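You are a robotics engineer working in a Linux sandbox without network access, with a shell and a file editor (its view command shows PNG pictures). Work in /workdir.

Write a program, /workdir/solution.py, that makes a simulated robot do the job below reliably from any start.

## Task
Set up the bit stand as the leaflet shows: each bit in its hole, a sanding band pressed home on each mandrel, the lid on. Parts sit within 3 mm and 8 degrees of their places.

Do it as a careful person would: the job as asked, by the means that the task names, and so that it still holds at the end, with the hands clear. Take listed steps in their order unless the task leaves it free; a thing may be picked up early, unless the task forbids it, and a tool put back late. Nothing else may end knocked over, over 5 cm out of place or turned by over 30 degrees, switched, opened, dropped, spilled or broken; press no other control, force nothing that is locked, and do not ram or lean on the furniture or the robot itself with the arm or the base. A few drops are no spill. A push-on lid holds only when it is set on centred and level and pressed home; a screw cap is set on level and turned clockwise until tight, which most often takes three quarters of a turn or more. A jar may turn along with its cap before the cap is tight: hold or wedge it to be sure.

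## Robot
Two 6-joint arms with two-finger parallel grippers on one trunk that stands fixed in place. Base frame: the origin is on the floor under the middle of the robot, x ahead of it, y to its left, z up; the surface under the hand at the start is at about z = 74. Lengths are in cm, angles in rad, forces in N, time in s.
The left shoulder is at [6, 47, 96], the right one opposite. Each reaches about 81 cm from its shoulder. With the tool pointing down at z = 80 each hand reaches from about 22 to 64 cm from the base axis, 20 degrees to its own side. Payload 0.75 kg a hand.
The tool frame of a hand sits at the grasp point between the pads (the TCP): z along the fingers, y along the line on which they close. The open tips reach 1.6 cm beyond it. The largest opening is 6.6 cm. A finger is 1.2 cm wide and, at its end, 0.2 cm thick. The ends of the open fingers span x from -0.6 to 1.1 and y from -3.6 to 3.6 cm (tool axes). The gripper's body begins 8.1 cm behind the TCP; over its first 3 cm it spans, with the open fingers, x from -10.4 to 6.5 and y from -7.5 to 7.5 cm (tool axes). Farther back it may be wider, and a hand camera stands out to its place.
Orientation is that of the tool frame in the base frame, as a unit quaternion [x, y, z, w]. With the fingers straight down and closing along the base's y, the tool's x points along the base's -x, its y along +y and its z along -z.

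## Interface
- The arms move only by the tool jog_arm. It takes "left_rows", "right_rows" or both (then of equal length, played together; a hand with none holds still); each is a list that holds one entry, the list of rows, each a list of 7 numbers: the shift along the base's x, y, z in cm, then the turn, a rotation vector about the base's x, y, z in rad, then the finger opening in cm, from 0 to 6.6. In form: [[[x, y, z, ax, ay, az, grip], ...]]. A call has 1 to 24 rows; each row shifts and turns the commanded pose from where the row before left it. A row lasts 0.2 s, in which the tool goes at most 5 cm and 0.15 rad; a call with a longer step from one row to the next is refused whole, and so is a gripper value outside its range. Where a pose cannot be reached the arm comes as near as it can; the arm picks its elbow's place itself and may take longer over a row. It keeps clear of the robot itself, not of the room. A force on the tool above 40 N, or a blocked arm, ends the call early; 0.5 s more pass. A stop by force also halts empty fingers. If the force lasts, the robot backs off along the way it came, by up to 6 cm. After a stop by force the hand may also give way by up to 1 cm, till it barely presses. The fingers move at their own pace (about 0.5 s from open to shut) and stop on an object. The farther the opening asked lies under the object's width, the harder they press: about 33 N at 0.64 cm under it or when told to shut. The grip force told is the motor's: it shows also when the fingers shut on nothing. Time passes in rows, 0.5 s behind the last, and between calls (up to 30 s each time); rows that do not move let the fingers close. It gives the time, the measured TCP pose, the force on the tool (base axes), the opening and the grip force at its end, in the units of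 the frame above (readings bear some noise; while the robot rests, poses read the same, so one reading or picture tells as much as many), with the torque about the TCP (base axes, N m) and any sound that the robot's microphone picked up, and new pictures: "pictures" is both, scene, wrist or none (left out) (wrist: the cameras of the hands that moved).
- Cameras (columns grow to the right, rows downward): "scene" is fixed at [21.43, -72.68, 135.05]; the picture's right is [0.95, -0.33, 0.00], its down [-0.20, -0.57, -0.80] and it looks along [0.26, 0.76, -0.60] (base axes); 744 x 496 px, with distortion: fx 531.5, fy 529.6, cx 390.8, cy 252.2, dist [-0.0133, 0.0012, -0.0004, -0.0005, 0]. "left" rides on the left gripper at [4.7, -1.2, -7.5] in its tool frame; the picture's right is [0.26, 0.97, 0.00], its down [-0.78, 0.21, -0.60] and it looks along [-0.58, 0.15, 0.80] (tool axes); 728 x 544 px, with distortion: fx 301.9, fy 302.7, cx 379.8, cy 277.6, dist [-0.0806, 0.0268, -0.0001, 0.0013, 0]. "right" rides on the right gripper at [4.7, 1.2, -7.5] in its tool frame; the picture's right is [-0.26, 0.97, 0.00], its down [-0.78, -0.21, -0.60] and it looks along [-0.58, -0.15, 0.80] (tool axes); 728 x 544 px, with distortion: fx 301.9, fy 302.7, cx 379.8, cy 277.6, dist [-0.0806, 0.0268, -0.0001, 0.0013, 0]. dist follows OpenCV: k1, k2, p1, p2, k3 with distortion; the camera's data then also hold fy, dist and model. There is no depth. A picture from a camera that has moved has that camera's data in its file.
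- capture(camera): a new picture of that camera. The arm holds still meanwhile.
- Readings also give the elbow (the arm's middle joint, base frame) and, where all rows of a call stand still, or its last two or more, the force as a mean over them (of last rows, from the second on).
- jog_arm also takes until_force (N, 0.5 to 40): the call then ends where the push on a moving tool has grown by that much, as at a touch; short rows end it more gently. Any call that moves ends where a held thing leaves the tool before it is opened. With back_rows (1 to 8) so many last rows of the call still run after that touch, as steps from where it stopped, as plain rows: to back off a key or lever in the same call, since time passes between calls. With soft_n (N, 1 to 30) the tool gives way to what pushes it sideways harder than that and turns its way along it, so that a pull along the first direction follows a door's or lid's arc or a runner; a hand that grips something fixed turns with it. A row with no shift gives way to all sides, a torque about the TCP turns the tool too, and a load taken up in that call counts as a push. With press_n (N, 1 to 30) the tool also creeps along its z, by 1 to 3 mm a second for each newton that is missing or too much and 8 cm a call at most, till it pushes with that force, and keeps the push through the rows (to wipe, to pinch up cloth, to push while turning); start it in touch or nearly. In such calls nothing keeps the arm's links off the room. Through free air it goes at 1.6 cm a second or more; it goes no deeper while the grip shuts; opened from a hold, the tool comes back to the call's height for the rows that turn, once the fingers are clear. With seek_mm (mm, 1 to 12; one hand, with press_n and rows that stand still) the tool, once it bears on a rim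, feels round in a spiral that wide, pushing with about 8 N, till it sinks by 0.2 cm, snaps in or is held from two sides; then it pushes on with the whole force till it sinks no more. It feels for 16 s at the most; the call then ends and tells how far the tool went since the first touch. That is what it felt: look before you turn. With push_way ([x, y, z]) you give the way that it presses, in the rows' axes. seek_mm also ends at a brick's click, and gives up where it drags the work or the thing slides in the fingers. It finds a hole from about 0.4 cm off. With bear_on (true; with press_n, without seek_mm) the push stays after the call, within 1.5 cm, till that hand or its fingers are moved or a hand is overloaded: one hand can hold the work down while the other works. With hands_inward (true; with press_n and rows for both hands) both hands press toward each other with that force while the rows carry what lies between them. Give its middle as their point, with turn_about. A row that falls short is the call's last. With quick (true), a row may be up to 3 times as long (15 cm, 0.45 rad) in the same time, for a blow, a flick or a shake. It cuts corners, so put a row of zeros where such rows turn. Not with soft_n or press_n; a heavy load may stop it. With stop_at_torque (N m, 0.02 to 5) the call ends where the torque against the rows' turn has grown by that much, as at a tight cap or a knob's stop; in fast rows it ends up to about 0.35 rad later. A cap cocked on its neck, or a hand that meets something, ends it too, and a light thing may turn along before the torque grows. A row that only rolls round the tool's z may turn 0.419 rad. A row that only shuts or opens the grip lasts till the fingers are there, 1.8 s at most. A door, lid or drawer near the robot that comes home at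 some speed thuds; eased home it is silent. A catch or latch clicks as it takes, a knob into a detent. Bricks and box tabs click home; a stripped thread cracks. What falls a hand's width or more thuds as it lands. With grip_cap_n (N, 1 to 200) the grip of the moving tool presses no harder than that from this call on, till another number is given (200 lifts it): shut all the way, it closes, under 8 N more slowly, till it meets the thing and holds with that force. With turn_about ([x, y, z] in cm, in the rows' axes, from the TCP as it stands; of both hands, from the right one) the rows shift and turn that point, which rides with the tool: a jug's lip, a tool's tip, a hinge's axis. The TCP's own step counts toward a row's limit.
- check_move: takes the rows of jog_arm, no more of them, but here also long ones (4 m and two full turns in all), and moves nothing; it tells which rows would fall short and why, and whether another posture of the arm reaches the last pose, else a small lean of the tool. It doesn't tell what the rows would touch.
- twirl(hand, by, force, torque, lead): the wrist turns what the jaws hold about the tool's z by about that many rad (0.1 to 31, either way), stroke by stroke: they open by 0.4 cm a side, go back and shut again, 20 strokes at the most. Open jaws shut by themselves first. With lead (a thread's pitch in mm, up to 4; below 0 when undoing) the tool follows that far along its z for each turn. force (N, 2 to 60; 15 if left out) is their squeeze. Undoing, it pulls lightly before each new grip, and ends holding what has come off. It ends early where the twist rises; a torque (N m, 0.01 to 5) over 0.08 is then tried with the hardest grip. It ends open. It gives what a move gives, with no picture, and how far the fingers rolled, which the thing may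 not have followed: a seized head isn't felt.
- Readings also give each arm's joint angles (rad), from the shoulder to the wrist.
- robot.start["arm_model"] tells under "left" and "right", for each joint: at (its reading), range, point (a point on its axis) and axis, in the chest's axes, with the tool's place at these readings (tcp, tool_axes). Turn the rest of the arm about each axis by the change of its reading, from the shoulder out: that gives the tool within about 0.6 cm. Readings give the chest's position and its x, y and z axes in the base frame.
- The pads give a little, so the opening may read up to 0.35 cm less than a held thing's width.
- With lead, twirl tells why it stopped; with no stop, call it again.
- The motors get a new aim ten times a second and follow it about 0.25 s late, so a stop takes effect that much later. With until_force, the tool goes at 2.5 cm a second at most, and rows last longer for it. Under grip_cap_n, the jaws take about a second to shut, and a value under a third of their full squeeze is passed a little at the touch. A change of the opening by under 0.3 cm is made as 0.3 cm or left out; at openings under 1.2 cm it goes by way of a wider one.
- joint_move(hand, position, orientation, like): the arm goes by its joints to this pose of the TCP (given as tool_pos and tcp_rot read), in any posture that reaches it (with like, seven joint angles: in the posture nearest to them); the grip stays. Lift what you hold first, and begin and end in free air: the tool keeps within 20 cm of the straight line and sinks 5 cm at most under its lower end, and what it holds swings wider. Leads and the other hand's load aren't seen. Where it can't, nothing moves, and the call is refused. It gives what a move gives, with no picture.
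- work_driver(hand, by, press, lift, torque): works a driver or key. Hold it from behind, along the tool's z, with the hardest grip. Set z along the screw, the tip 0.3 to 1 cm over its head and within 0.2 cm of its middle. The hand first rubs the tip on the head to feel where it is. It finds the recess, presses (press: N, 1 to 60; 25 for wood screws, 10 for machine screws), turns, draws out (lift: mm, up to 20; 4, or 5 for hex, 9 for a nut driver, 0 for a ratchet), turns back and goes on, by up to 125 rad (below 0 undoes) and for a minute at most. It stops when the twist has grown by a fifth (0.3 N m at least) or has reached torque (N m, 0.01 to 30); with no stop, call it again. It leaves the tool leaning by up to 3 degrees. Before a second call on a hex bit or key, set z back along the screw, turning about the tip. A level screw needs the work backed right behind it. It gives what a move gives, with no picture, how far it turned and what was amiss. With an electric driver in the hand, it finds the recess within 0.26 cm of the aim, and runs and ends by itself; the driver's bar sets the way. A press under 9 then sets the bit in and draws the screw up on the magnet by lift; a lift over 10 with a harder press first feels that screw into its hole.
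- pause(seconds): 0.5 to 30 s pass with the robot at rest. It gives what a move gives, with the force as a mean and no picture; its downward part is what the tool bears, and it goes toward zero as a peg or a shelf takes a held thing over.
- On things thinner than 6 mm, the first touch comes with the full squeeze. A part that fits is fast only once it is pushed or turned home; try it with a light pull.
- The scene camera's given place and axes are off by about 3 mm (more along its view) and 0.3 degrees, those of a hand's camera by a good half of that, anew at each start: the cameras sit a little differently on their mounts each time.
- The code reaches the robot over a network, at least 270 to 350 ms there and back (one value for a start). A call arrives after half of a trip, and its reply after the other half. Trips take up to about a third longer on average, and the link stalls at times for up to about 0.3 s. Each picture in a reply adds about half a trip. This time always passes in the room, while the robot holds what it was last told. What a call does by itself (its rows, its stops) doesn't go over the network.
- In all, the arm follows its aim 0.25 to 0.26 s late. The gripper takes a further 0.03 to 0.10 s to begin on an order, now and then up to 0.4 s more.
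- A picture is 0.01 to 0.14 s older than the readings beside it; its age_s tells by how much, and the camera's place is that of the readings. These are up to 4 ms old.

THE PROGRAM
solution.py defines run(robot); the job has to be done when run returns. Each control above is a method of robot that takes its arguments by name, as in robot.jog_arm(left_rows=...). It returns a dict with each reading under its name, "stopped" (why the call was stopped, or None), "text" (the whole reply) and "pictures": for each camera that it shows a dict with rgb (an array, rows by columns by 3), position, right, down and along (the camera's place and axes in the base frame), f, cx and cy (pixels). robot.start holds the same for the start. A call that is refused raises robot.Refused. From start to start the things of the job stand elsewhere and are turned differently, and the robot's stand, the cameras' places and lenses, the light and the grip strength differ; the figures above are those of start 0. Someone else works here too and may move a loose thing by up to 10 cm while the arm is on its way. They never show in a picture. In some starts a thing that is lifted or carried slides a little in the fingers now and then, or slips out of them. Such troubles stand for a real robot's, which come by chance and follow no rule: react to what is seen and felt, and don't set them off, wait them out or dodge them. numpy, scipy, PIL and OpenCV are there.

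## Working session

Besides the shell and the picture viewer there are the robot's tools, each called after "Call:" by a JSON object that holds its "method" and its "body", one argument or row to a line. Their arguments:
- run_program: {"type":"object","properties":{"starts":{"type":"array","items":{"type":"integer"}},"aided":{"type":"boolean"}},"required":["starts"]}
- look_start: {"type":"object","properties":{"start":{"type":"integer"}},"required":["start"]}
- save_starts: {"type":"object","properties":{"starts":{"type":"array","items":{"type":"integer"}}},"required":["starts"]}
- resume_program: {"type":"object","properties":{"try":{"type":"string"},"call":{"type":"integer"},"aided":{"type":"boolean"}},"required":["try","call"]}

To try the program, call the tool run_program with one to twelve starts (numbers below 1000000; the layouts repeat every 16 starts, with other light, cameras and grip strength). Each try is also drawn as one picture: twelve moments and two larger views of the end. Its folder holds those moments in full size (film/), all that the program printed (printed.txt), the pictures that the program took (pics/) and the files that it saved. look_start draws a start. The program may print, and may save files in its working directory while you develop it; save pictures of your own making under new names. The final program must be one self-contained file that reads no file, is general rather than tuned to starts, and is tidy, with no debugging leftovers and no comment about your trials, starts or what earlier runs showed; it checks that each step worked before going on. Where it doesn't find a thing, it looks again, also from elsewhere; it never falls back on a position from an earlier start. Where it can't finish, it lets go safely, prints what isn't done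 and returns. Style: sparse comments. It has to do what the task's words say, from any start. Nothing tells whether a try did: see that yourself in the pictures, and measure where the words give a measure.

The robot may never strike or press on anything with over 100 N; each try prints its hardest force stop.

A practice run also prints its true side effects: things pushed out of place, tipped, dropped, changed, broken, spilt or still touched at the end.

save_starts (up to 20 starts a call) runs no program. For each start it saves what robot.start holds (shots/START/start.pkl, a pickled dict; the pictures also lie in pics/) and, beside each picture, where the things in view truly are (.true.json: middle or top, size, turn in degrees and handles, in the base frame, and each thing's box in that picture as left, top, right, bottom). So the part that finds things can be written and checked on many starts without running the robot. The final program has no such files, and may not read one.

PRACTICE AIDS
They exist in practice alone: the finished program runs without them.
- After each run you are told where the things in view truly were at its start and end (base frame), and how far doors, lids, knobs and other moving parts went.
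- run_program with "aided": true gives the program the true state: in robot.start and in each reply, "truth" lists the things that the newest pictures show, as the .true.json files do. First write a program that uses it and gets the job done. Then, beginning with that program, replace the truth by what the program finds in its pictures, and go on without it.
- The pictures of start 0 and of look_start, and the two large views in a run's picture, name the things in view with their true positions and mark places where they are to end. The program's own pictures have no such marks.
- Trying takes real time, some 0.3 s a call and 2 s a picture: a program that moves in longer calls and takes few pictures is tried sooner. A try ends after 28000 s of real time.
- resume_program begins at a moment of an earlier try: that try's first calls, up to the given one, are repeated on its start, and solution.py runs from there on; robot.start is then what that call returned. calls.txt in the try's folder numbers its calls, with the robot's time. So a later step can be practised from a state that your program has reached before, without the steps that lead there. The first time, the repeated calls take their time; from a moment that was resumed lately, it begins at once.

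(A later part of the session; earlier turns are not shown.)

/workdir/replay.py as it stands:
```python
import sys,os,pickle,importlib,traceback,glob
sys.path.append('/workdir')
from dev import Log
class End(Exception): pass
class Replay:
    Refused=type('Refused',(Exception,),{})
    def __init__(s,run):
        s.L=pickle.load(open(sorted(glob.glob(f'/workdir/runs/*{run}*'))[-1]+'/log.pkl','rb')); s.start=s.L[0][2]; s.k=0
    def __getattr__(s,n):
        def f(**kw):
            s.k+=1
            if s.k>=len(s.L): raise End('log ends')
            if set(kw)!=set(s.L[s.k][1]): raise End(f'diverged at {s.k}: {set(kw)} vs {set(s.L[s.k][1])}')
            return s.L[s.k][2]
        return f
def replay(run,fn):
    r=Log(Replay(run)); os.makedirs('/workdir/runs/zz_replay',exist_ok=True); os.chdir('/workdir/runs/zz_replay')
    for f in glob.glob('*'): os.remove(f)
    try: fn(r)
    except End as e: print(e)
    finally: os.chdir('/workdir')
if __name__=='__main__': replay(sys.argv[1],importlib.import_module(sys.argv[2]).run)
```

```bash
cd /workdir && cat src/f_*.py src/g_*.py
```

```text
# ---------------------------------------------------------------- finding things

NEAR, FAR, SIDE = 27.0, 66.0, 52.0
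CELL = 0.4
GRID = np.stack(np.meshgrid(np.arange(NEAR - 6, FAR + 10, CELL), np.arange(-SIDE, SIDE, CELL), indexing='ij'), -1)
FOOTPRINT = {'base': (8, 4.6), 'board': (9, 5.5), 'tray': (9.5, 8.5), 'lid': (7.55, 4.15)}


def top_view(view, z):
    """The picture laid flat at a height, and where it shows the table's working part."""
    X = np.dstack([GRID, np.full(GRID.shape[:2], z)])
    uv = view.pix(X)
    seen = view.sees(uv.reshape(-1, 2)).reshape(uv.shape[:2]) & (unit(X - view.o) @ view.R[:, 2] > 0.55)
    return view.sample(uv), seen & (GRID[..., 0] > NEAR) & (GRID[..., 0] < FAR + 2)


def find_flat(view, kind):
    """Likely places of the base, the bit board or the band tray, best first."""
    rgb, seen = top_view(view, TABLE + {'base': 1.8, 'board': 1.5, 'tray': TRAY}[kind])
    grey = rgb.mean(-1) + 1
    if kind == 'base':
        mark = np.clip(((rgb[..., 0] - rgb[..., 1:].mean(-1)) / grey - 0.04) / 0.1, 0, 1)
    else:
        share = grey / np.percentile(grey[seen], 70) if seen.any() else grey
        dark = np.clip((0.5 - share) / 0.15, 0, 1)
        mark = dark if kind == 'board' else np.clip((0.85 - share) / 0.1, 0, 1) - dark
    a, b = (7.2, 3.4) if kind == 'board' else FOOTPRINT[kind]
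    s = np.arange(-36, 37) * CELL
    found = []
    for yaw in np.arange(0, np.pi, np.pi / 36):
        x, y = np.moveaxis(np.stack(np.meshgrid(s, s, indexing='ij'), -1) @ rz(yaw)[:2, :2], -1, 0)
        out = np.maximum(np.abs(x) - a, np.abs(y) - b)
        inside = (out < 0) & (out > (-1.0 if kind == 'base' else -3.0))
        around = (out > 0.6) & (out < 2.5) | (out < -2) & (kind == 'base')
        means = []
        for zone in (inside, around):
            total, count = (cv2.filter2D(np.float32(m), -1, np.float32(zone / zone.sum()), borderType=cv2.BORDER_CONSTANT)
                            for m in (mark * seen, seen))
            means.append(total / np.maximum(count, 0.6 if zone is inside else 0.3))
        score = means[0] - means[1]
        k = np.unravel_index(score.argmax(), score.shape)
        found.append((score[k], np.r_[GRID[k], TABLE], yaw))
    score, t, yaw = max(found, key=lambda f: f[0])
    if score < 0.15:
        return []
    ways = {'base': 2, 'board': 1, 'tray': 4}[kind]
    return [Thing(kind, t, rz(yaw + 2 * np.pi * k / ways)) for k in range(ways)]


def label_shown(view, t, R):
    """How much pinker the deck is where the label should be than across from it."""
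    spots = np.c_[np.linspace(-1.2, 1.2, 7), np.full(7, -3.1), np.full(7, DECK)]
    pink = []
    for side in (1, -1):
        uv = view.pix(spots * [1, side, 1] @ R.T + t)
        rgb = view.sample(uv)[view.sees(uv)]
        pink.append(np.median((rgb[:, 0] - rgb[:, 1]) / (rgb.mean(1) + 1)) if len(rgb) > 1 else 0.12)
    return pink[0] - pink[1]


def pegs_shown(view, t, R):
    """How many of the tray's pegs show as dark spots."""
    count = 0
    for at in PEGS:
        uv = view.pix(np.vstack([[*at, 1.1], ring(0.9, TRAY, at, 8)]) @ R.T + t)
        grey = view.sample(uv).mean(1)
        count += view.sees(uv).all() and grey[0] < 0.85 * np.median(grey[1:])
    return count


def tint_gap(a, b):
    return np.hypot(wrap(bearing(a) - bearing(b)) / 0.1, np.log((norm(np.array(a)) + 0.01) / norm(np.array(b))) / 0.3)


def patches(view, name):
    """The patches of a view that have a thing's tint, as masks with their middles."""
    tint = np.array(TINTS[name])
    along, across = view.tints @ unit(tint), view.tints @ unit(tint[::-1] * [1, -1])
    mask = (along > 0.5 * norm(tint)) & (np.abs(across) < 0.35 * along) & (view.hidden == 0)
    _, labels, stats, middles = cv2.connectedComponentsWithStats(np.uint8(mask))
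    for k in np.flatnonzero(stats[1:, 4] > 15) + 1:
        own = view.tints[labels == k]
        core = np.median(own[norm(own) >= np.median(norm(own))], axis=0)
        if tint_gap(core, tint) < 0.4 + min(tint_gap(core, other) for other in TINTS.values()):
            yield labels == k, middles[k]


def overlap(view, shape, V, patch):
    """How well a patch agrees with a shape that should be in full view."""
    inside = view.cover(shape, V, 0) > 0
    return (inside & patch).sum() / (inside | patch).sum() * view.sees(view.pix(V)).mean()


def lid_yaw(view, t):
    """The clear lid is a little greener than both table and tray. Gives its turn, and how plainly it shows."""
    green = np.clip(cv2.GaussianBlur(view.tints @ np.float32([-1, -0.6]), (0, 0), 1.5), -0.004, 0.014)
    box = Shape(lid_shape().pieces[:1])
    around = view.cover(Shape([(lathe((0, 9.5), (LID_TOP, 9.5)), 0, ANY)]), lathe((0, 9.5), (LID_TOP, 9.5)) + t, 0) > view.hidden
    around &= norm(view.tints) < 0.08
    scores = []
    for yaw in np.arange(0, np.pi, np.pi / 60):
        inside = view.cover(box, box.V @ rz(yaw).T + t, 0)[around] > 0
        if 200 < inside.sum() < len(inside) - 200:
            scores.append((green[around][inside].mean() - green[around][~inside].mean(), yaw))
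    score, yaw = max(scores, default=(0, 0))
    return yaw, score


def name_bits(views, board):
    """The kind of bit in each of the board's slots, from the tint of its head. None if a slot was not seen."""
    head = np.vstack([ring(0.13, z, n=6) for z in (4.2, 4.5, 4.8)])
    kinds = ['mandrel'] * 4 + BIT_ORDER
    gaps = []
    for slot in SLOTS:
        seen = [view.sample(uv, view.tints) for view in views for uv in [view.pix(head + board.at(slot, 0))] if view.sees(uv).all()]
        if not seen:
            return None
        gaps.append([((np.median(np.vstack(seen), axis=0) - TINTS[kind]) ** 2).sum() for kind in kinds])
    return [kinds[k] for k in linear_sum_assignment(gaps)[1]]


# ---------------------------------------------------------------- looking and moving about

SPOTS = [(364, 130), (220, 120), (510, 120)]
SEARCH = [(42, 8), (57, 10), (42, -6), (57, -6), (40, -22), (55, -22), (40, -38), (55, -38), (40, 24), (40, 40), (58, 24), (58, 42)]
PEDESTAL = [0, 0, 1, 0, 18.2, 70, 85]
UNSEEN = [50, 0, 1, 0, 16, 50, TABLE + 7]


def beyond_wall(points):
    """How far points reach into the leaflet's place at the back of the table."""
    return np.where(np.abs(points[:, 1] - 5) < 27, points[:, 0] - FAR - 0.3 * (points[:, 2] - TABLE), -10)


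class Scene:
    def __init__(self, robot):
        self.link = Link(robot)
        self.arms = self.left, self.right = Arm(self.link, 'left'), Arm(self.link, 'right')
        self.calibration = Calibration(self.arms)
        self.things = []
        self.base = self.board = self.tray = None
        self.loose, self.surveyed = {}, False

    def other(self, arm):
        return self.right if arm is self.left else self.left

    def blocks(self, without=()):
        fixed = [PEDESTAL] if self.surveyed else [PEDESTAL, UNSEEN]
        return np.array(fixed + [b for thing in self.things if thing not in without and thing.carrier not in self.arms
                                 for b in thing.blocks()])

    @staticmethod
    def gaps(points, blocks):
        """Sideways and upward distances of points from blocks."""
        d = points[:, None, :2] - blocks[:, :2]
        x = np.abs(d[..., 0] * blocks[:, 2] + d[..., 1] * blocks[:, 3]) - blocks[:, 4]
        y = np.abs(d[..., 1] * blocks[:, 2] - d[..., 0] * blocks[:, 3]) - blocks[:, 5]
        side = np.hypot(np.maximum(x, 0), np.maximum(y, 0)) + np.minimum(np.maximum(x, y), 0)
        return side, points[:, None, 2] - blocks[:, 6]

    def room(self, p, R, opening, blocks):
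        """The room that a hand at a pose has to spare."""
        points, need = hand_cloud(round(opening, 1))
        points = points @ R.T + p
        room = np.minimum(points[:, 2] - TABLE + 0.3, -beyond_wall(points)) - need
        low = points[:, 2] < TABLE + 12
        if low.any():
            room[low] = np.minimum(room[low], np.maximum(*self.gaps(points[low], blocks)).min(1) - need[low])
        return room.min()

    @staticmethod
    def cloud(arm, p, R, opening=None):
        points = hand_cloud(round(arm.grip if opening is None else opening, 1))[0]
        if arm.held and opening is None:
            points = np.vstack([points, arm.held.shape(UP).V[::3] @ arm.held.R.T + arm.held.t])
        return points @ R.T + p

    def park(self, arm):
        self.travel(arm, np.array([27, -32 * arm.sign, 99.0]), stance(0.4 * arm.sign, 0.1), polite=False)

    def travel(self, arm, p, R, polite=True):
        """Goes up, across by the joints and down again to a pose, clear of the things and the other hand."""
        q0, q1 = arm.inverse(arm.aim_p, arm.aim_R), arm.command(p, R)
        end, end_R = arm.forward(q1)[:2]
        n = int(max(norm(end - arm.aim_p) / 2.5, np.abs(q1 - q0).max() / 0.09)) + 2
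        shares = (1 - np.cos(np.pi * np.arange(n + 1) / n)) / 4 + np.arange(n + 1) / n / 2
        blocks, poses, heights = self.blocks(), [], []
        theirs = cKDTree(self.cloud(self.other(arm), *self.other(arm).pose()))
        for share in shares:
            q = q0 + share * (q1 - q0)
            points = self.cloud(arm, *arm.forward(q + arm.offsets)[:2])
            side, over = self.gaps(points, blocks)
            lowest = min(np.where(side < 2, over, 99).min(initial=99), points[:, 2].min() - TABLE)
            via, via_R = arm.forward(q)[:2]
            rise = max(3.0 - lowest, 0, arm.aim_p[2] + share * (end[2] + 2.5 - arm.aim_p[2]) - via[2])
            via[0] -= max(0, beyond_wall(points + rise * UP).max())
            poses.append((via, via_R))
            heights.append(via[2] + rise)
            if polite and theirs.query(points[::2] + rise * UP)[0].min() < 3:
                if self.other(arm).held:
                    raise Blocked(f'the {arm.side} hand cannot get past the other')
                self.park(self.other(arm))
                return self.travel(arm, p, R, False)
        for k, (via, _) in enumerate(poses):
            via[2] = max(h - 0.7 * max(abs(j - k) - 1, 0) for j, h in enumerate(heights))
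        steps = int((poses[-1][0][2] - end[2]) / 1.5) + 1
        down = [(poses[-1][0] + (end - poses[-1][0]) * k / steps, end_R) for k in range(steps + 1)]
        arm.bias = np.zeros(3)
        stopped = arm.send(arm.rows_through(poses[:1] + poses + down))
        if stopped:
            raise Trouble(f'the {arm.side} arm was stopped on its way: {stopped}')
        at, at_R = arm.pose()
        if norm(at - p) > 2.2 or norm(rotvec(at_R @ R.T)) > 0.12:
            arm.aim_p, arm.aim_R = arm.aim_p + at - p, at_R @ R.T @ arm.aim_R
            if polite is None:
                raise Trouble(f'the {arm.side} arm does not get there')
            self.travel(arm, p, R, None)

    def look(self, *arms):
        """A view from each of these hands, with both hands masked out."""
        views = []
        for arm, picture in zip(arms, self.link.pictures(arms)):
            arm.bias = np.zeros(3)
            view = View(picture, *arm.camera(*arm.pose()), arm.gain)
            view.arm = arm
            for one in self.arms:
                p, R = one.pose()
                shape = Shape(finger_pieces(one.width())) if one is arm else hand_shape(one.width())
                view.cover(shape, shape.V @ R.T + p, 2 if one is arm else 3, view.hidden)
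            views.append(view)
        return views

    def clear_of(self, view, thing):
        """The view with all that stands in front of a thing masked out."""
        if thing.kind in FOOTPRINT:
            return view.masked([t for t in self.things if t.kind not in FOOTPRINT])
        far = norm(thing.at(1) - view.o)
        return view.masked([t for t in self.things if t is not thing and t.kind not in FOOTPRINT
                            and norm(t.at(1) - view.o) < far])

    def register(self, view, thing, search=0, learn=False):
        """Corrects a view and its hand's position by a flat thing in it. Tells whether the thing was there."""
        loose = len([s for s in self.calibration.sights if s.arm is view.arm]) < 4
        sight = Sight(self.clear_of(view, thing), thing, search, (1, 0.05) if loose else (0.4, 0.02) if search else (0.15, 0.005))
        if not sight.good():
            return False
        if learn:
            self.calibration.add(view.arm, sight)
        t, R = thing.pose()
        view.R, view.o = R @ sight.R.T @ view.R, R @ sight.R.T @ (view.o - sight.t) + t
        arm = view.arm
        arm.bias = arm.bias + view.o + view.R @ arm.cam_R.T @ (TIP - arm.cam_p) - arm.point(TIP)
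        return True

    def viewpoints(self, arm, target, distances, over=(False,)):
        """Reachable poses that show a point beside the fingers, each with its line of sight and distance."""
        for turned, tilt, flip in itertools.product(np.arange(-0.9, 0.91, 0.225), np.arange(0, 1.1, 0.15), over):
            R = stance(arm.heading(target) + turned, tilt, flip)
            for ray, distance in itertools.product(arm.lens.rays(SPOTS) @ R.T, distances):
                p = target - distance * ray - R @ arm.cam_p
                if ray[2] < -0.35 and arm.ease(p, R) > 0.5:
                    yield p, R, ray, distance

    def vantage(self, arm, target, merit, distances=(22, 26), over=(False,), avoid=None):
        """Goes to the free viewpoint of most merit. The other hand stays, or will be, at the points to avoid."""
        blocks, theirs = self.blocks(), None if avoid is None else cKDTree(avoid)
        for p, R, ray, distance in sorted(self.viewpoints(arm, target, distances, over), key=lambda c: -merit(*c)):
            if self.room(p, R, arm.grip, blocks) < 2:
                continue
            if theirs is None or (theirs.query(self.cloud(arm, p, R))[0].min() > 3.5
                                  and theirs.query(target - np.arange(3, distance)[:, None] * ray)[0].min() > 1.2):
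                with contextlib.suppress(Blocked):
                    return self.travel(arm, p, R)
        raise Trouble(f'the {arm.side} hand finds no place to look from')

    def view_from_above(self, arm, target, distances=(24, 28), aside=0.0):
        self.vantage(arm, target, lambda p, R, ray, d: ray @ unit(rz(arm.heading(target) + aside) @ [0.4, 0, -1]) - 0.002 * d, distances)
        return self.look(arm)[0]

    def identify(self, view, kind):
        """A sight of the base, the board or the tray, wherever it is in the view."""
        sights = [Sight(view, guess, 24, (1, 0.05)) for guess in find_flat(view, kind)]
        if kind == 'base':
            sights = [s for s in sights if label_shown(view, s.t, s.R) > 0.08]
        if kind == 'tray':
            sights = [s for s in sights if pegs_shown(view, s.t, s.R) > 1]
        sights = [s for s in sights if s.good() and abs(s.t[2] - TABLE) < 3.5 and s.R[2, 2] > 0.98]
        return max(sights, key=lambda s: s.score, default=None)

    def find(self, kind, arm, places):
        """Looks for a flat thing at one place after another."""
        for k, place in enumerate(places):
            view = self.view_from_above(arm, np.array([*place, TABLE + 1.5]), (27, 32), 0.6 * (k % 3 - 1) * (k > 0))
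            sight = self.identify(view.masked([a.held for a in self.arms if a.held]), kind)
            if sight:
                if getattr(self, kind) is None:
                    setattr(self, kind, sight.thing)
                    self.things.append(sight.thing)
                thing = sight.thing = getattr(self, kind)
                if kind == 'board' and np.cos(thing.yaw() - bearing(sight.R[:, 0])) < 0:
                    sight.R = sight.R @ rz(np.pi)
                self.calibration.add(arm, sight)
                return thing
        raise Trouble(f'the {kind} is not to be seen')

    def refind(self, thing, arm):
        return self.find(thing.kind, arm, thing.at(0)[:2] + np.array([(0, 0), (-4, 8), (-4, -8), (4, 0), (-8, 0)]))

    def ground(self, view, uv, height):
        """Where a pixel's ray is at a height over whatever lies under it, and the flat thing there."""
        tops = [(block, flat) for flat in (self.base, self.board, self.tray) if flat
                for block in list(flat.blocks())[:1 if flat is self.tray else 2]]
        for block, flat in sorted(tops, key=lambda c: -c[0][6]):
            point = view.on_plane(uv, block[6] + height)
            if self.gaps(point, np.array([block]))[0] < 0:
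                return point[0], flat
        return view.on_plane(uv, TABLE + height)[0], None

    def spot_band(self, view, colour):
        found = []
        for patch, middle in patches(view, colour):
            for axis in [UP] + [rz(a)[:, 0] for a in np.arange(0, np.pi, np.pi / 12)]:
                point, flat = self.ground(view, middle, BAND_LENGTH / 2 if axis[2] else BAND_RADIUS)
                if NEAR - 3 < point[0] < FAR + 3 and abs(point[1]) < SIDE and norm(point - view.o) < 50:
                    band = Thing('band', point - axis * BAND_LENGTH / 2, swing(UP, axis), flat, colour)
                    found.append((overlap(view, *band.model(view.o), patch), band))
        best = []
        for stands in (False, True):
            score, band = max([f for f in found if f[1].stands() == stands], key=lambda f: f[0], default=(0, None))
            if score > 0.4:
                band.score = band.refine([view], [0.2, 0.2, 0.05, 0, 0, 0.2], BAND_LENGTH / 2, reaches=(2, 1.5, 1.5))
                best.append((band.score + score - 0.1 * stands, band))
        return max(best, key=lambda f: f[0], default=(0, None))[1]

    def spot_lid(self, view):
        knob = Shape(lid_shape().pieces[1:])
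        for patch, middle in patches(view, 'lid'):
            t, flat = self.ground(view, middle, KNOB_TOP - 0.6)
            t[2] = TABLE + TRAY * (flat is self.tray)
            if NEAR < t[0] < FAR + 3 and abs(t[1]) < SIDE and overlap(view, knob, knob.V + t, patch) > 0.55:
                x, score, _, _ = fit([view], knob, lambda x: knob.V + t + x, [1, 1, 0.3], step=1.5)
                yaw, plainly = lid_yaw(view, t + x)
                if score > 0.6 and plainly > 0.003:
                    lid = Thing('lid', t + x, rz(yaw))
                    lid.score = score
                    return lid
        return None

    def spot(self, view, name):
        return self.spot_lid(view) if name == 'lid' else self.spot_band(view, name)

    def nearest(self, point):
        return min(self.arms, key=lambda arm: norm(point - arm.shoulder))

    def search(self, names, first=()):
        """Looks over the table until these loose things are all found."""
        for k, place in enumerate(list(first) + 2 * SEARCH):
            missing = [name for name in names if name not in self.loose]
            if not missing:
                return
            target = np.array([*place[:2], TABLE + 1])
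            view = self.view_from_above(self.nearest(target), target, (26, 30, 35), 0.6 * (k >= len(first) + len(SEARCH)) * (-1) ** k)
            for name in missing:
                thing = self.spot(view, name)
                if thing:
                    self.loose[name] = thing
                    self.things.append(thing)
        missing = [name for name in names if name not in self.loose]
        if missing:
            raise Trouble(f'not to be seen: {", ".join(missing)}')

    def study(self, name):
        """Takes a close look at a loose thing, and searches for it if it is not there."""
        for aside in (0, 0.7, -0.7, 0):
            self.search([name])
            old = self.loose.pop(name)
            point = old.at(KNOB_TOP if name == 'lid' else 0.6)
            thing = self.spot(self.view_from_above(self.nearest(point), point, (18, 21, 24, 28), aside), name)
            self.things.remove(old)
            if thing is None:
                self.search([name], point[:2] + np.array([(0, 0), (-3, 7), (-3, -7)]))
                continue
            self.loose[name] = thing
            self.things.append(thing)
            if thing.score > 0.6 and norm(thing.at(0) - old.at(0)) < 5:
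                return thing
        raise Trouble(f'the {name} is not to be seen well')

    def survey(self):
        self.find('tray', self.right, [(48, -24), (46, -14), (46, -34), (54, -24), (42, -24), (46, -6)])
        self.find('board', self.left, [(51, 31), (48, 22), (48, 40), (44, 31), (56, 31)])
        views = []
        for aside in (0, -0.5, 0.5, 0.2):
            view = self.view_from_above(self.left, self.board.at(3), (22, 25), aside)
            views += [view] if self.register(view, self.board, 14, True) else []
            kinds = name_bits(views, self.board)
            if kinds and len(views) > 1:
                break
        else:
            raise Trouble('the bits are not to be seen')
        for kind, slot in zip(kinds, SLOTS):
            self.things.append(Thing(kind, self.board.at(slot, FOAM - 1.4), carrier=self.board))
            self.things[-1].sunk = 1.4
        self.search(['lid'] + BAND_ORDER)
        self.surveyed = True

    def calibrate(self):
        """Looks at the base from unlike postures, so that each arm's offsets show."""
        self.park(self.right)
        self.find('base', self.left, [(50, 7), (48, 16), (48, -3), (54, 7), (40, 7)])
        self.refind(self.base, self.right)
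        for arm, count in ((self.right, 3), (self.left, 7), (self.right, 4)):
            for _ in range(count):
                used = np.array([s.q + arm.offsets for s in self.calibration.sights if s.arm is arm])
                novelty = lambda p, R, ray, d: (norm((arm.inverse(p, R) - used) * [2, 1, 1, 1, 1, 0.4]).min()
                                                - 0.02 * d - 3 * max(ray[2] + 0.65, 0))
                self.vantage(arm, self.base.at(2), novelty, (19, 24) if len(used) > 2 else (25,), (False, True))
                if not self.register(self.look(arm)[0], self.base, 40 if len(used) < 4 else 16, True):
                    self.refind(self.base, arm)
```

```bash
cd /workdir && cat src/h_*.py; cat dbg.py t34.py
```

```text
# ---------------------------------------------------------------- picking and placing

GRIP_HEIGHT = {'mandrel': 3.1, 'flame': 3.1, 'carbide': 3.15, 'polisher': 2.9, 'brush': 3.5, 'band': 0.5, 'lid': 4.85}
LENGTH = {'mandrel': 4.0, 'flame': 4.2, 'carbide': 4.1, 'polisher': 4.3, 'brush': 4.22, 'band': BAND_LENGTH, 'lid': KNOB_TOP}
BORE_DEPTH = 1.6
CORNER = np.array([0.85, 0, 1.58])


def foot_first(thing, t, R):
    """A held thing's frame in the tool's axes. Either end of a band can be its foot."""
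    if thing.kind == 'band' and R[2, 2] > 0:
        return t + BAND_LENGTH * R[:, 2], R @ np.diag([1.0, -1, -1])
    return t, R


class Grasp:
    """A tool orientation, and a point on the thing's axis that a point of the tool is to meet."""

    def __init__(self, arm, thing, R, height, on_tool, opening, cost):
        self.arm, self.thing, self.opening, self.cost = arm, thing, opening, cost
        self.height, self.on_tool = height, np.array(on_tool, float)
        self.planned = R, thing.yaw()

    def R(self):
        R, yaw = self.planned
        return R if self.thing.stands() else rz(wrap(self.thing.yaw() - yaw, np.pi)) @ R

    def point(self):
        return self.thing.at(self.height)

    def p(self):
        return self.point() - self.R() @ self.on_tool

    def in_hand(self):
        t, R = self.thing.pose()
        return foot_first(self.thing, (t - self.p()) @ self.R(), self.R().T @ R)


class Handler(Scene):
    def grasps(self, arm, thing):
        if thing.stands():
            for turned, tilt in itertools.product(np.arange(-1.05, 1.06, 0.15), np.arange(0.2, 1.0, 0.08)):
                yield Grasp(arm, thing, stance(arm.heading(thing.at(0)) + turned, tilt), GRIP_HEIGHT[thing.kind],
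                            [0.42, 0, 1.55], 3.2 if thing.kind == 'lid' else 2.0, 0.2 * abs(turned) + 0.6 * abs(tilt - 0.5))
            return
        for quarter, tilt in itertools.product(range(4), np.arange(0.06, 0.93, 0.06)):
            azimuth = thing.yaw() + quarter * np.pi / 2
            R = stance(azimuth, tilt)
            middle = rz(azimuth) @ [0.5 - 0.42 * tilt, 0, BAND_RADIUS - 0.03]
            for opening in (1.9, 1.4):
                yield Grasp(arm, thing, R, BAND_LENGTH / 2, CORNER + middle @ R, opening + 0.5 * (quarter % 2),
                            0.5 * (quarter % 2) + 1.9 - opening + 0.3 * abs(tilt - 0.6))

    def placings(self, arm, thing, t, R, goal):
        """Hand poses that stand a thing, held at t and R, on a goal; each with its cost."""
        S = swing(R[:, 2], UP)
        straight = arm.heading(goal) - bearing(S[:, 2])
        turns = straight + np.arange(-0.9, 0.91, 0.15)
        if thing.kind == 'lid':
            turns = self.base.yaw() - bearing((S @ R)[:, 0]) + np.array([0, np.pi])
        for angle in turns if S[2, 2] < -0.6 else ():
            tool = rz(angle) @ S
            ease = min(arm.ease(goal + h * UP - tool @ t, tool) for h in (0, 3))
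            if ease > 0:
                yield 1 - ease + 0.25 * abs(wrap(angle - straight)), goal - tool @ t, tool

    def best_placing(self, arm, thing, t, R, goal, blocks):
        for cost, p, tool in sorted(self.placings(arm, thing, t, R, goal), key=lambda c: c[0]):
            if self.room(p, tool, 1.6, blocks) > 0:
                return cost, p, tool
        return None

    def feasible(self, thing, arms):
        """The grasps that are in reach and have room, cheapest first."""
        blocks = self.blocks([thing])
        options = [(g.cost + 1 - ease, g) for arm in arms for g in self.grasps(arm, thing)
                   for ease in [min(arm.ease(g.p() + h * UP, g.R()) for h in (0, 4))] if ease > 0]
        return ((cost, g) for cost, g in sorted(options, key=lambda c: c[0]) if self.room(g.p(), g.R(), g.opening, blocks) > 0)

    def plan(self, thing, goal, without=()):
        """The cheapest grasp that one hand can both take and set down on the goal, with its cost."""
        blocks, best, known = self.blocks([thing, *without]), (np.inf, None), {}
        for cost, grasp in self.feasible(thing, self.arms):
            if cost > best[0]:
                break
            t, R = grasp.in_hand()
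            key = grasp.arm, *np.round(R[:, 2] if thing.kind != 'lid' else R.ravel(), 2)
            if key not in known:
                known[key] = self.best_placing(grasp.arm, thing, t, R, goal, blocks)
            if known[key] and cost + known[key][0] < best[0]:
                grasp.placing = known[key][1:]
                best = cost + known[key][0], grasp
        return best

    def sight_before_grasp(self, grasp, first):
        arm, thing = grasp.arm, grasp.thing
        view = self.look(arm)[0]
        if thing.kind in HEADS:
            if not self.register(view, thing.carrier, 14 * first, first):
                raise Trouble(f'the {thing.carrier} has moved')
            score = thing.refine([self.clear_of(view, thing)], [0.03, 0.03, 0.01, 0.03, 0.03, 0], 0.7) if first else 1
        else:
            if first:
                seen = self.spot(view, thing.colour)
                if seen is None or norm(seen.at(0.65) - thing.at(0.65)) > 1.5:
                    raise Trouble(f'the {thing} is not where it was')
                thing.put(thing.at(0) + seen.at(0.65) - thing.at(0.65), thing.pose()[1], thing.carrier)
            score = thing.refine([view], [0.15, 0.15, 0.1, 0, 0, 0.1], 0.65, reaches=(6, 4, 3, 2, 1.5))
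        if score < 0.15:
            raise Trouble(f'the {thing} is not where it was')

    def pick(self, grasp):
        arm, thing = grasp.arm, grasp.thing
        arm.grip = grasp.opening
        self.travel(arm, grasp.p() + 4.5 * UP, grasp.R())
        self.sight_before_grasp(grasp, True)
        S = grasp.R() @ arm.pose()[1].T
        if norm(rotvec(S)) > 0.04:
            arm.swivel(S, grasp.on_tool)
        over = (thing.at(LENGTH[thing.kind])[2] + 0.4 - grasp.point()[2] if thing.stands() else 1.1) * UP
        arm.land(grasp.on_tool, grasp.point() + over, 0.15)
        self.sight_before_grasp(grasp, False)
        if thing.stands():
            arm.sink(grasp.on_tool, grasp.point(), step=0.25)
        else:
            arm.sink(grasp.on_tool, grasp.point() - 0.5 * UP, 4.0, step=0.2)
            self.sight_before_grasp(grasp, False)
        for force in (3, 6, 12) if thing.kind == 'band' else (12, 12, 200):
            width = arm.set_grip(0, grip_cap_n=force)
        if width < 0.2:
            arm.set_grip(grasp.opening)
            arm.lift(3)
            raise Trouble(f'the fingers missed the {thing}')
        thing.put(*thing.pose(), arm)
        thing.t[1] -= (thing.t + thing.R[:, 2] * grasp.height)[1]
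        thing.t, thing.R = foot_first(thing, thing.t, thing.R)
        thing.sunk, arm.held = 0.0, thing
        arm.lift(2.5)

    def watch(self, arm, point):
        """Brings the other hand's camera to where it sees, from the side, what a hand does at a point."""
        p, R = arm.pose()
        avoid = np.vstack([self.cloud(arm, p + h * UP, R, 1.6) for h in (-3, 0, 3)])
        self.vantage(self.other(arm), point, lambda p, S, ray, d: abs(ray @ R[:, 1]) - 0.025 * d - 3 * max(0.5 + ray[2], 0),
                     (19, 21, 23, 26, 30), avoid=avoid)

    def inspect(self, arm, search=0):
        """Measures the held thing against the base with both cameras."""
        views = [v for v in self.look(arm, self.other(arm)) if self.register(v, self.base, search)]
        if len(views) < 2:
            raise Trouble('the base is not where it was')
        thing = arm.held
        views = [self.clear_of(v, thing) for v in views]
        return thing.refine(views, [0.15, 0.05, 0.15, 0.06, 0.1, 0.06], GRIP_HEIGHT[thing.kind], arm.pose()[1],
                            (8, 6, 4, 3, 2, 1.5) if search else (4, 3, 2, 1.5))

    def insert(self, arm, hole):
        thing = arm.held
        mouth = lambda: self.base.at(hole, DECK)
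        _, p, R = self.best_placing(arm, thing, thing.t, thing.R, mouth(), self.blocks())
        self.travel(arm, p + 2.5 * UP, R)
        self.watch(arm, mouth() + UP)
        self.inspect(arm, 12)
        for _ in range(6):
            if thing.axis()[2] < np.cos(0.03):
                arm.swivel(swing(thing.axis(), UP), thing.t)
            arm.land(thing.t, mouth() + 0.5 * UP, 0.15)
            self.inspect(arm)
            if thing.axis()[2] < np.cos(0.05):
                continue
            arm.land(thing.t, mouth() + 0.4 * UP, 0.08)
            arm.sink(thing.t, mouth() - 0.5 * UP)
            self.inspect(arm)
            off = thing.at(0) - mouth()
            if off[2] < -0.25 and norm(off[:2]) < 0.15:
                break
            arm.lift(0.8)
        else:
            raise Trouble(f'the {thing} does not go into its hole')
        arm.sink(thing.t, mouth() - (BORE_DEPTH - 0.4) * UP, 8, False)
        thing.sunk = 0.8
        self.inspect(arm)
        arm.set_grip(1.6)
        arm.held, thing.sunk = None, BORE_DEPTH
        thing.put(mouth() - BORE_DEPTH * UP, np.eye(3), self.base)
        arm.lift(2.5)


import cv2, numpy as np
def draw(view,items,box=None,s=3,gamma=0.7,edges=False,rot=False):
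    """items: list of (shape,V)"""
    h,w=view.hidden.shape
    P=[view.outline(sh,V,3.0) for sh,V in items]
    if box is None: box=(0,0,w,h)
    elif np.isscalar(box):
        c=np.mean([view.pix(V).mean(0) for sh,V in items],0); box=[int(v) for v in (c[0]-box,c[1]-box,c[0]+box,c[1]+box)]
    x0,y0,x1,y1=box
    M=np.array([[s,0,-x0*s+(s-1)/2],[0,s,-y0*s+(s-1)/2]],float)
    im=cv2.warpAffine((255*np.clip(view.rgb/255,0,1)**gamma).astype(np.uint8)[:,:,::-1],M,(int((x1-x0)*s),int((y1-y0)*s)),flags=cv2.INTER_CUBIC)
    for i,j,t,p,n,wv in P:
        if not len(p): continue
        sh,c=view.edges(p,n,wv,2)
        for q,a,b,nn in zip(p,sh,c,n):
            cv2.circle(im,tuple(np.rint((M@[*q,1])*8).astype(int).tolist()),7,(0,255,0) if b>0.3 and abs(a)<0.8 else (0,0,255),-1,cv2.LINE_AA,3)
    return im[::-1,::-1].copy() if rot else im
from replay import *; import exp9, core, dv, io, contextlib
from dv import *
D.pics=False; out=sys.stdout
def traced(f,name):
    def g(arm,local,goal,*a,**k):
        tr=[]; F=rz(arm.heading(goal)); old=Arm.shift
        def sh(s,*m,**kw): r=old(s,*m,**kw); tr.append([*(arm.point(local)-goal)@F*10,arm.read('contact_force')[2]]); return r
        tr.append([*(arm.point(local)-goal)@F*10,arm.read('contact_force')[2]])
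        Arm.shift=sh
        try: r=f(arm,local,goal,*a,**k)
        finally: Arm.shift=old
        if arm.held: print(name,r,' | '.join('%.1f %.1f %.1f f%.0f'%tuple(x) for x in tr),file=out)
        return r
    return g
Arm.sink=traced(Arm.sink,'sink'); Arm.land=traced(Arm.land,'land')
with contextlib.redirect_stdout(io.StringIO()):
    try: replay(sys.argv[1],exp9.run)
    except Exception as e: print(repr(e),file=out)
```

View /workdir/start0/pics/000_scene.png

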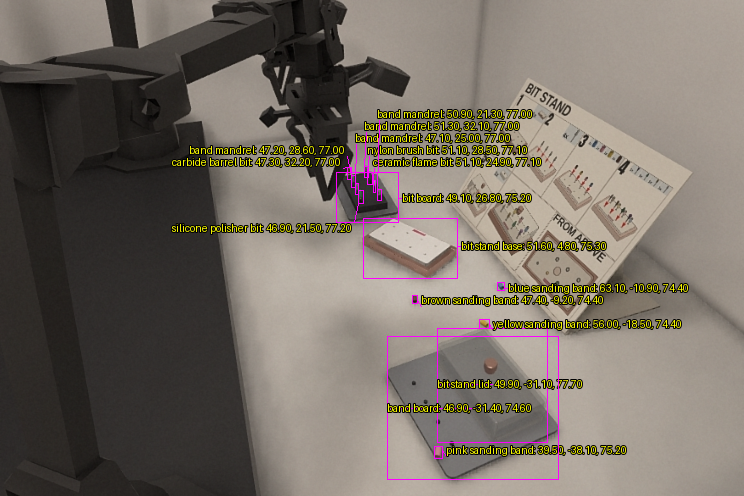

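```bash
cd /workdir && ls runs | tail -8; ls runs/026_start14 | head -70 | tr '\n' ' '; cat replay.py mont.py; python t34.py runs/026_start14 2>&1 | cut -c1-420 | head -24
```

```text
024_start9
025_start13
025_start14
025_start4
026_start13
026_start14
026_start4
zz_replay
calls.txt d001_brown_band.jpg d002_brown_band.jpg d003_pink_band.jpg d004_pink_band.jpg d005_blue_band.jpg d006_blue_band.jpg d007_yellow_band.jpg d008_yellow_band.jpg d009_mandrel.jpg d010_mandrel.jpg d011_mandrel.jpg d012_mandrel.jpg d013_mandrel.jpg d014_mandrel.jpg d015_mandrel.jpg d016_mandrel.jpg d017_mandrel.jpg d018_mandrel.jpg d019_mandrel.jpg d020_mandrel.jpg d021_mandrel.jpg d022_mandrel.jpg d023_mandrel.jpg d024_mandrel.jpg d025_mandrel.jpg d026_mandrel.jpg d027_mandrel.jpg d028_mandrel.jpg d029_mandrel.jpg d030_mandrel.jpg film film.png log.pkl out.txt pics printed.txt solution.py state.pkl import sys,os,pickle,importlib,traceback,glob
sys.path.append('/workdir')
from dev import Log
class End(Exception): pass
class Replay:
    Refused=type('Refused',(Exception,),{})
    def __init__(s,run):
        s.L=pickle.load(open(sorted(glob.glob(f'/workdir/runs/*{run}*'))[-1]+'/log.pkl','rb')); s.start=s.L[0][2]; s.k=0
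    def __getattr__(s,n):
        def f(**kw):
            s.k+=1
            if s.k>=len(s.L): raise End('log ends')
            if set(kw)!=set(s.L[s.k][1]): raise End(f'diverged at {s.k}: {set(kw)} vs {set(s.L[s.k][1])}')
            return s.L[s.k][2]
        return f
def replay(run,fn):
    r=Log(Replay(run)); os.makedirs('/workdir/runs/zz_replay',exist_ok=True); os.chdir('/workdir/runs/zz_replay')
    for f in glob.glob('*'): os.remove(f)
    try: fn(r)
    except End as e: print(e)
    finally: os.chdir('/workdir')
if __name__=='__main__': replay(sys.argv[1],importlib.import_module(sys.argv[2]).run)
import cv2, numpy as np, sys
def mont(files, out, cols=2, crop=None, scale=1, rot=False, label=True):
    ims=[]
    for f in files:
        im=cv2.imread(f) if isinstance(f,str) else f
        if crop: im=im[crop[1]:crop[3],crop[0]:crop[2]]
        if rot: im=im[::-1,::-1]
        im=cv2.resize(im,None,fx=scale,fy=scale,interpolation=cv2.INTER_CUBIC if scale>=1 else cv2.INTER_AREA)
        if label and isinstance(f,str): cv2.putText(im,f.split('/')[-1][:-4],(3,14),0,0.45,(0,255,255),1)
        ims.append(im)
    h=max(i.shape[0] for i in ims); w=max(i.shape[1] for i in ims)
    rows=(len(ims)+cols-1)//cols
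    M=np.zeros((rows*h,cols*w,3),np.uint8)
    for k,im in enumerate(ims):
        M[k//cols*h:k//cols*h+im.shape[0],k%cols*w:k%cols*w+im.shape[1]]=im
    cv2.imwrite(out,M)
IndexError('list index out of range')
```

```bash
cd /workdir && python t34.py 026_start14 2>&1 | cut -c1-520 | head -24; python t34.py 026_start13 2>&1 | cut -c1-520 | head -24
```

```text
land True -1.6 -1.3 18.9 f2 | -0.0 1.4 0.7 f2
land True -0.2 2.1 1.2 f2 | 2.5 0.9 1.1 f3 | -2.5 0.5 -3.2 f6 | -0.9 -2.4 0.7 f1 | 0.3 -0.5 2.0 f2 | 1.8 2.0 2.8 f2 | -0.2 -2.0 -1.9 f2 | -0.3 1.1 -1.3 f1 | -2.5 1.0 -2.5 f1 | 1.4 -1.2 2.6 f1 | 0.6 0.4 0.8 f2
sink True 0.6 0.4 9.8 f2 | 0.4 0.4 9.4 f2 | 1.2 0.6 9.3 f2 | 0.5 0.6 6.7 f2 | -0.5 0.4 4.9 f2 | 0.1 0.2 4.4 f4 | 0.2 -0.2 2.6 f2 | 0.3 -0.1 0.4 f3 | 0.3 -0.3 -0.4 f2
sink True -0.7 0.0 6.1 f1 | -0.8 0.3 5.0 f3 | -1.2 0.1 1.5 f2 | -1.0 0.2 1.2 f0 | -1.3 0.3 -1.0 f2
land True -4.9 0.6 19.4 f0 | 3.8 0.4 4.2 f2 | -0.7 -0.5 -5.1 f3 | -0.8 0.9 -1.1 f1
land True -1.2 1.3 -2.1 f0 | 0.8 0.2 2.2 f1 | -0.2 0.1 0.1 f0
sink True -0.2 0.1 9.1 f0 | -0.1 -0.0 9.0 f1 | 0.3 -0.0 8.9 f2 | 0.7 -0.0 7.9 f1 | 0.3 -0.3 6.1 f2 | -0.6 -0.0 4.3 f2 | -0.3 -0.0 4.1 f3 | 0.3 -0.2 3.4 f1 | 0.2 -0.5 2.1 f3 | 0.1 -0.3 0.7 f2 | 0.3 -0.4 0.5 f2 | -0.1 -0.4 -0.8 f2
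sink True 1.4 0.1 7.3 f2 | 0.9 0.3 5.3 f2 | 0.7 0.2 4.2 f2 | 0.8 0.2 2.4 f0 | 1.0 0.4 1.6 f2 | 1.0 0.5 1.3 f2 | 1.0 0.5 0.6 f2 | 1.1 0.5 -0.9 f1
land True -4.3 -1.8 21.2 f2 | 0.7 2.1 3.1 f3 | 0.6 1.8 -0.4 f2 | -2.2 -1.4 -4.6 f1 | 2.5 -1.0 3.7 f2 | -0.1 1.4 -0.9 f2
land False 0.5 2.0 -0.4 f1 | 0.2 -1.7 -0.7 f2 | -0.8 0.2 -4.6 f2 | -2.0 1.0 -2.2 f1 | 1.2 1.2 3.7 f0 | -0.6 -1.8 -0.7 f1 | 2.0 1.0 3.6 f2 | -2.4 0.1 -4.1 f-0 | 1.5 -0.9 3.4 f0 | -1.1 -1.2 -1.7 f1 | 0.5 1.9 1.7 f1 | -1.0 0.1 -1.8 f1 | 0.8 -1.0 1.3 f2
sink False 0.8 -1.0 10.3 f2 | 1.1 -1.2 10.0 f2 | 1.2 -0.9 8.7 f2 | 0.9 -0.9 8.4 f2 | 0.6 -1.0 6.2 f3 | 0.9 -1.0 6.2 f4 | 1.9 -0.8 6.1 f9
land True 4.8 1.9 14.5 f0 | 0.7 3.6 0.1 f1 | -1.0 -0.5 -2.6 f1 | 0.3 -0.8 0.8 f-0
land False 1.0 -0.8 1.4 f0 | -0.2 -0.8 -1.3 f-0 | 1.6 -0.9 2.8 f0 | 0.2 0.1 -2.3 f1 | -0.0 2.0 -1.4 f1 | -1.7 0.2 -2.9 f-1 | 2.5 0.2 5.4 f0 | -0.6 -2.0 -2.6 f1 | -1.3 0.7 -1.5 f-0 | 1.5 0.4 3.0 f0 | -1.6 0.2 -3.2 f-1 | 1.3 -1.2 3.5 f0 | -1.1 -0.4 -2.2 f1
sink True -1.1 -0.4 6.8 f1 | -1.1 -0.3 6.5 f1 | -1.1 -0.3 6.5 f2 | -0.2 -0.5 5.5 f1 | 0.3 -0.4 4.5 f2 | 0.4 -0.1 4.4 f3 | 0.1 -0.0 2.2 f2 | 0.9 0.0 2.0 f4 | 1.2 -0.1 0.7 f1 | 0.6 -0.2 -1.8 f1
sink True 0.1 0.1 4.8 f2 | -0.2 0.1 4.6 f1 | 0.2 0.1 4.6 f2 | 0.5 0.1 3.1 f2 | 0.4 0.3 1.7 f2 | 0.5 0.2 0.0 f3
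land True -3.5 -1.1 20.7 f2 | 3.5 0.7 2.8 f2 | -1.0 -0.3 -5.6 f1 | -2.4 -0.4 -4.1 f-1 | 2.4 1.0 4.9 f2 | -1.8 -0.5 -3.1 f1 | -0.8 -0.2 0.1 f-0
land True 0.6 0.2 0.8 f-0
sink True 0.6 0.2 9.8 f-0 | 0.9 0.1 9.8 f2 | 1.5 0.1 9.9 f1 | 0.1 0.2 7.7 f1 | 0.6 0.2 7.8 f2 | 0.2 0.0 6.2 f1 | 0.5 0.0 6.1 f2 | 0.5 0.1 5.8 f1 | 0.5 -0.2 4.8 f2 | 0.3 -0.2 2.6 f1 | 0.3 -0.2 2.4 f3 | 0.1 -0.2 1.2 f3 | 0.2 -0.2 -0.2 f2
sink True -0.2 -0.0 6.6 f2 | -0.4 -0.0 5.5 f2 | -0.3 0.0 4.2 f2 | -0.0 0.0 3.0 f1 | -0.1 -0.0 0.8 f2 | 0.2 -0.1 -0.8 f1
land True -0.8 0.2 19.6 f1 | 0.8 0.9 2.7 f3 | 0.6 0.8 0.6 f2
land True 0.3 0.9 1.9 f2 | 0.5 0.5 0.5 f3
sink True 0.5 0.5 9.5 f3 | 0.4 0.7 8.7 f2 | -0.3 0.6 6.9 f1 | 0.1 0.7 5.5 f2 | -0.0 0.6 3.7 f2 | -0.1 0.5 1.9 f2 | -0.3 0.1 0.7 f2 | -0.3 0.1 -1.6 f3
sink True 0.1 0.2 5.5 f2 | 0.5 0.1 5.2 f2 | 0.5 -0.1 4.5 f2 | 0.8 0.0 2.4 f2 | 0.2 -0.2 1.4 f2 | 0.2 -0.1 -0.0 f3
land True -4.0 0.8 9.4 f-2 | 3.8 0.6 14.9 f2 | 1.2 1.1 1.3 f2 | -1.5 -1.3 -3.7 f2 | 1.7 1.3 2.1 f2 | -2.7 -0.2 -4.5 f2 | 1.3 -0.2 2.4 f2 | 0.1 -0.5 0.6 f1
land True -2.5 -2.0 0.3 f1 | 5.0 3.3 4.9 f3 | -1.2 -0.2 -4.2 f1 | 1.0 -1.2 1.1 f1
land True 1.9 -1.5 0.9 f1 | -1.2 0.2 -3.6 f0 | -0.5 0.7 -0.1 f-0
sink False -0.5 0.7 8.9 f-0 | -0.5 0.6 8.7 f-0 | 0.9 0.3 8.8 f1 | 0.9 0.3 8.5 f2 | 1.8 0.3 8.4 f2 | 0.9 -0.1 6.2 f2 | 1.2 -0.2 5.7 f4 | 1.4 -0.1 5.8 f9
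land True 4.3 -1.3 13.7 f0 | 3.9 2.2 6.7 f2 | -0.8 0.0 -3.1 f1 | -1.7 -1.0 -3.3 f2 | 2.3 0.5 4.0 f2 | -0.9 -2.2 -2.3 f1 | -1.1 1.7 -0.9 f1 | 0.7 0.0 1.7 f1 | -0.1 -1.7 0.5 f2
land True -1.2 -1.8 -1.1 f-0 | 3.4 2.0 4.0 f3 | -1.1 0.2 -3.3 f2 | -0.9 -2.2 -1.3 f0 | 1.4 0.1 2.7 f2 | -2.8 0.8 -2.6 f5 | 2.3 0.4 5.6 f1 | 0.2 -0.3 -0.4 f2
land True -0.1 -0.5 -0.1 f2
sink True -0.1 -0.5 8.9 f2 | -0.4 -0.6 7.0 f1 | 0.8 -0.5 6.2 f3 | -0.3 0.2 3.9 f2 | -0.3 0.2 3.7 f2 | -0.1 0.2 2.2 f2 | -0.2 0.3 1.1 f2 | -0.2 0.1 -1.0 f2
sink True 1.0 0.3 6.6 f3 | 1.0 0.3 6.0 f2 | 1.0 0.3 3.3 f3 | 1.0 0.3 2.3 f2 | 1.0 0.3 1.8 f2 | 0.9 0.1 -0.2 f2
land True 1.4 -0.1 23.1 f2 | -0.5 1.7 2.1 f2 | 0.6 -0.7 -0.6 f2
land True 0.7 -1.0 0.4 f2 | -0.7 0.8 -2.0 f2 | -1.0 -0.1 -1.3 f1 | 0.6 1.3 0.1 f1 | -1.6 -0.5 -1.9 f0 | 0.7 1.5 1.7 f2 | 0.7 -0.7 1.3 f2 | -0.6 -0.8 -0.7 f2
sink True -0.6 -0.8 8.3 f2 | -0.9 -0.8 7.5 f2 | -1.4 -0.3 5.7 f2 | -1.2 -0.2 4.7 f2 | -0.2 -0.0 1.9 f2 | -0.0 -0.0 1.3 f3 | 0.2 0.1 -0.1 f2
sink True -0.0 0.0 7.9 f1 | -0.1 0.3 6.6 f2 | 0.5 0.3 6.4 f3 | 0.3 0.0 3.5 f1 | 0.4 0.1 2.0 f2 | 0.3 0.0 1.5 f1 | 0.4 -0.0 -0.4 f2
land True -3.9 1.1 21.1 f1 | 4.4 1.1 3.4 f3 | -1.1 -0.1 -5.2 f0 | 0.1 -0.2 -0.9 f1
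land True 1.2 0.3 0.1 f1 | 0.5 1.0 -0.2 f1 | -0.0 0.4 -0.9 f1
sink True -0.0 0.4 8.1 f1 | -0.2 0.3 7.9 f1 | 0.3 0.3 7.9 f1 | -0.0 0.5 6.6 f1 | 0.2 0.5 6.4 f1 | 0.4 0.5 6.3 f3 | 0.7 0.7 5.5 f2 | 0.7 0.3 4.2 f3 | 0.7 0.2 3.8 f5 | 0.6 0.1 2.3 f4 | 0.6 -0.0 0.7 f4 | 0.5 0.1 -0.6 f3
sink True 0.7 0.0 6.9 f2 | 0.1 0.1 5.3 f2 | 0.2 -0.2 4.5 f2 | 0.4 0.2 3.0 f3 | 0.1 -0.1 0.7 f3 | 0.3 -0.0 -0.1 f3
```

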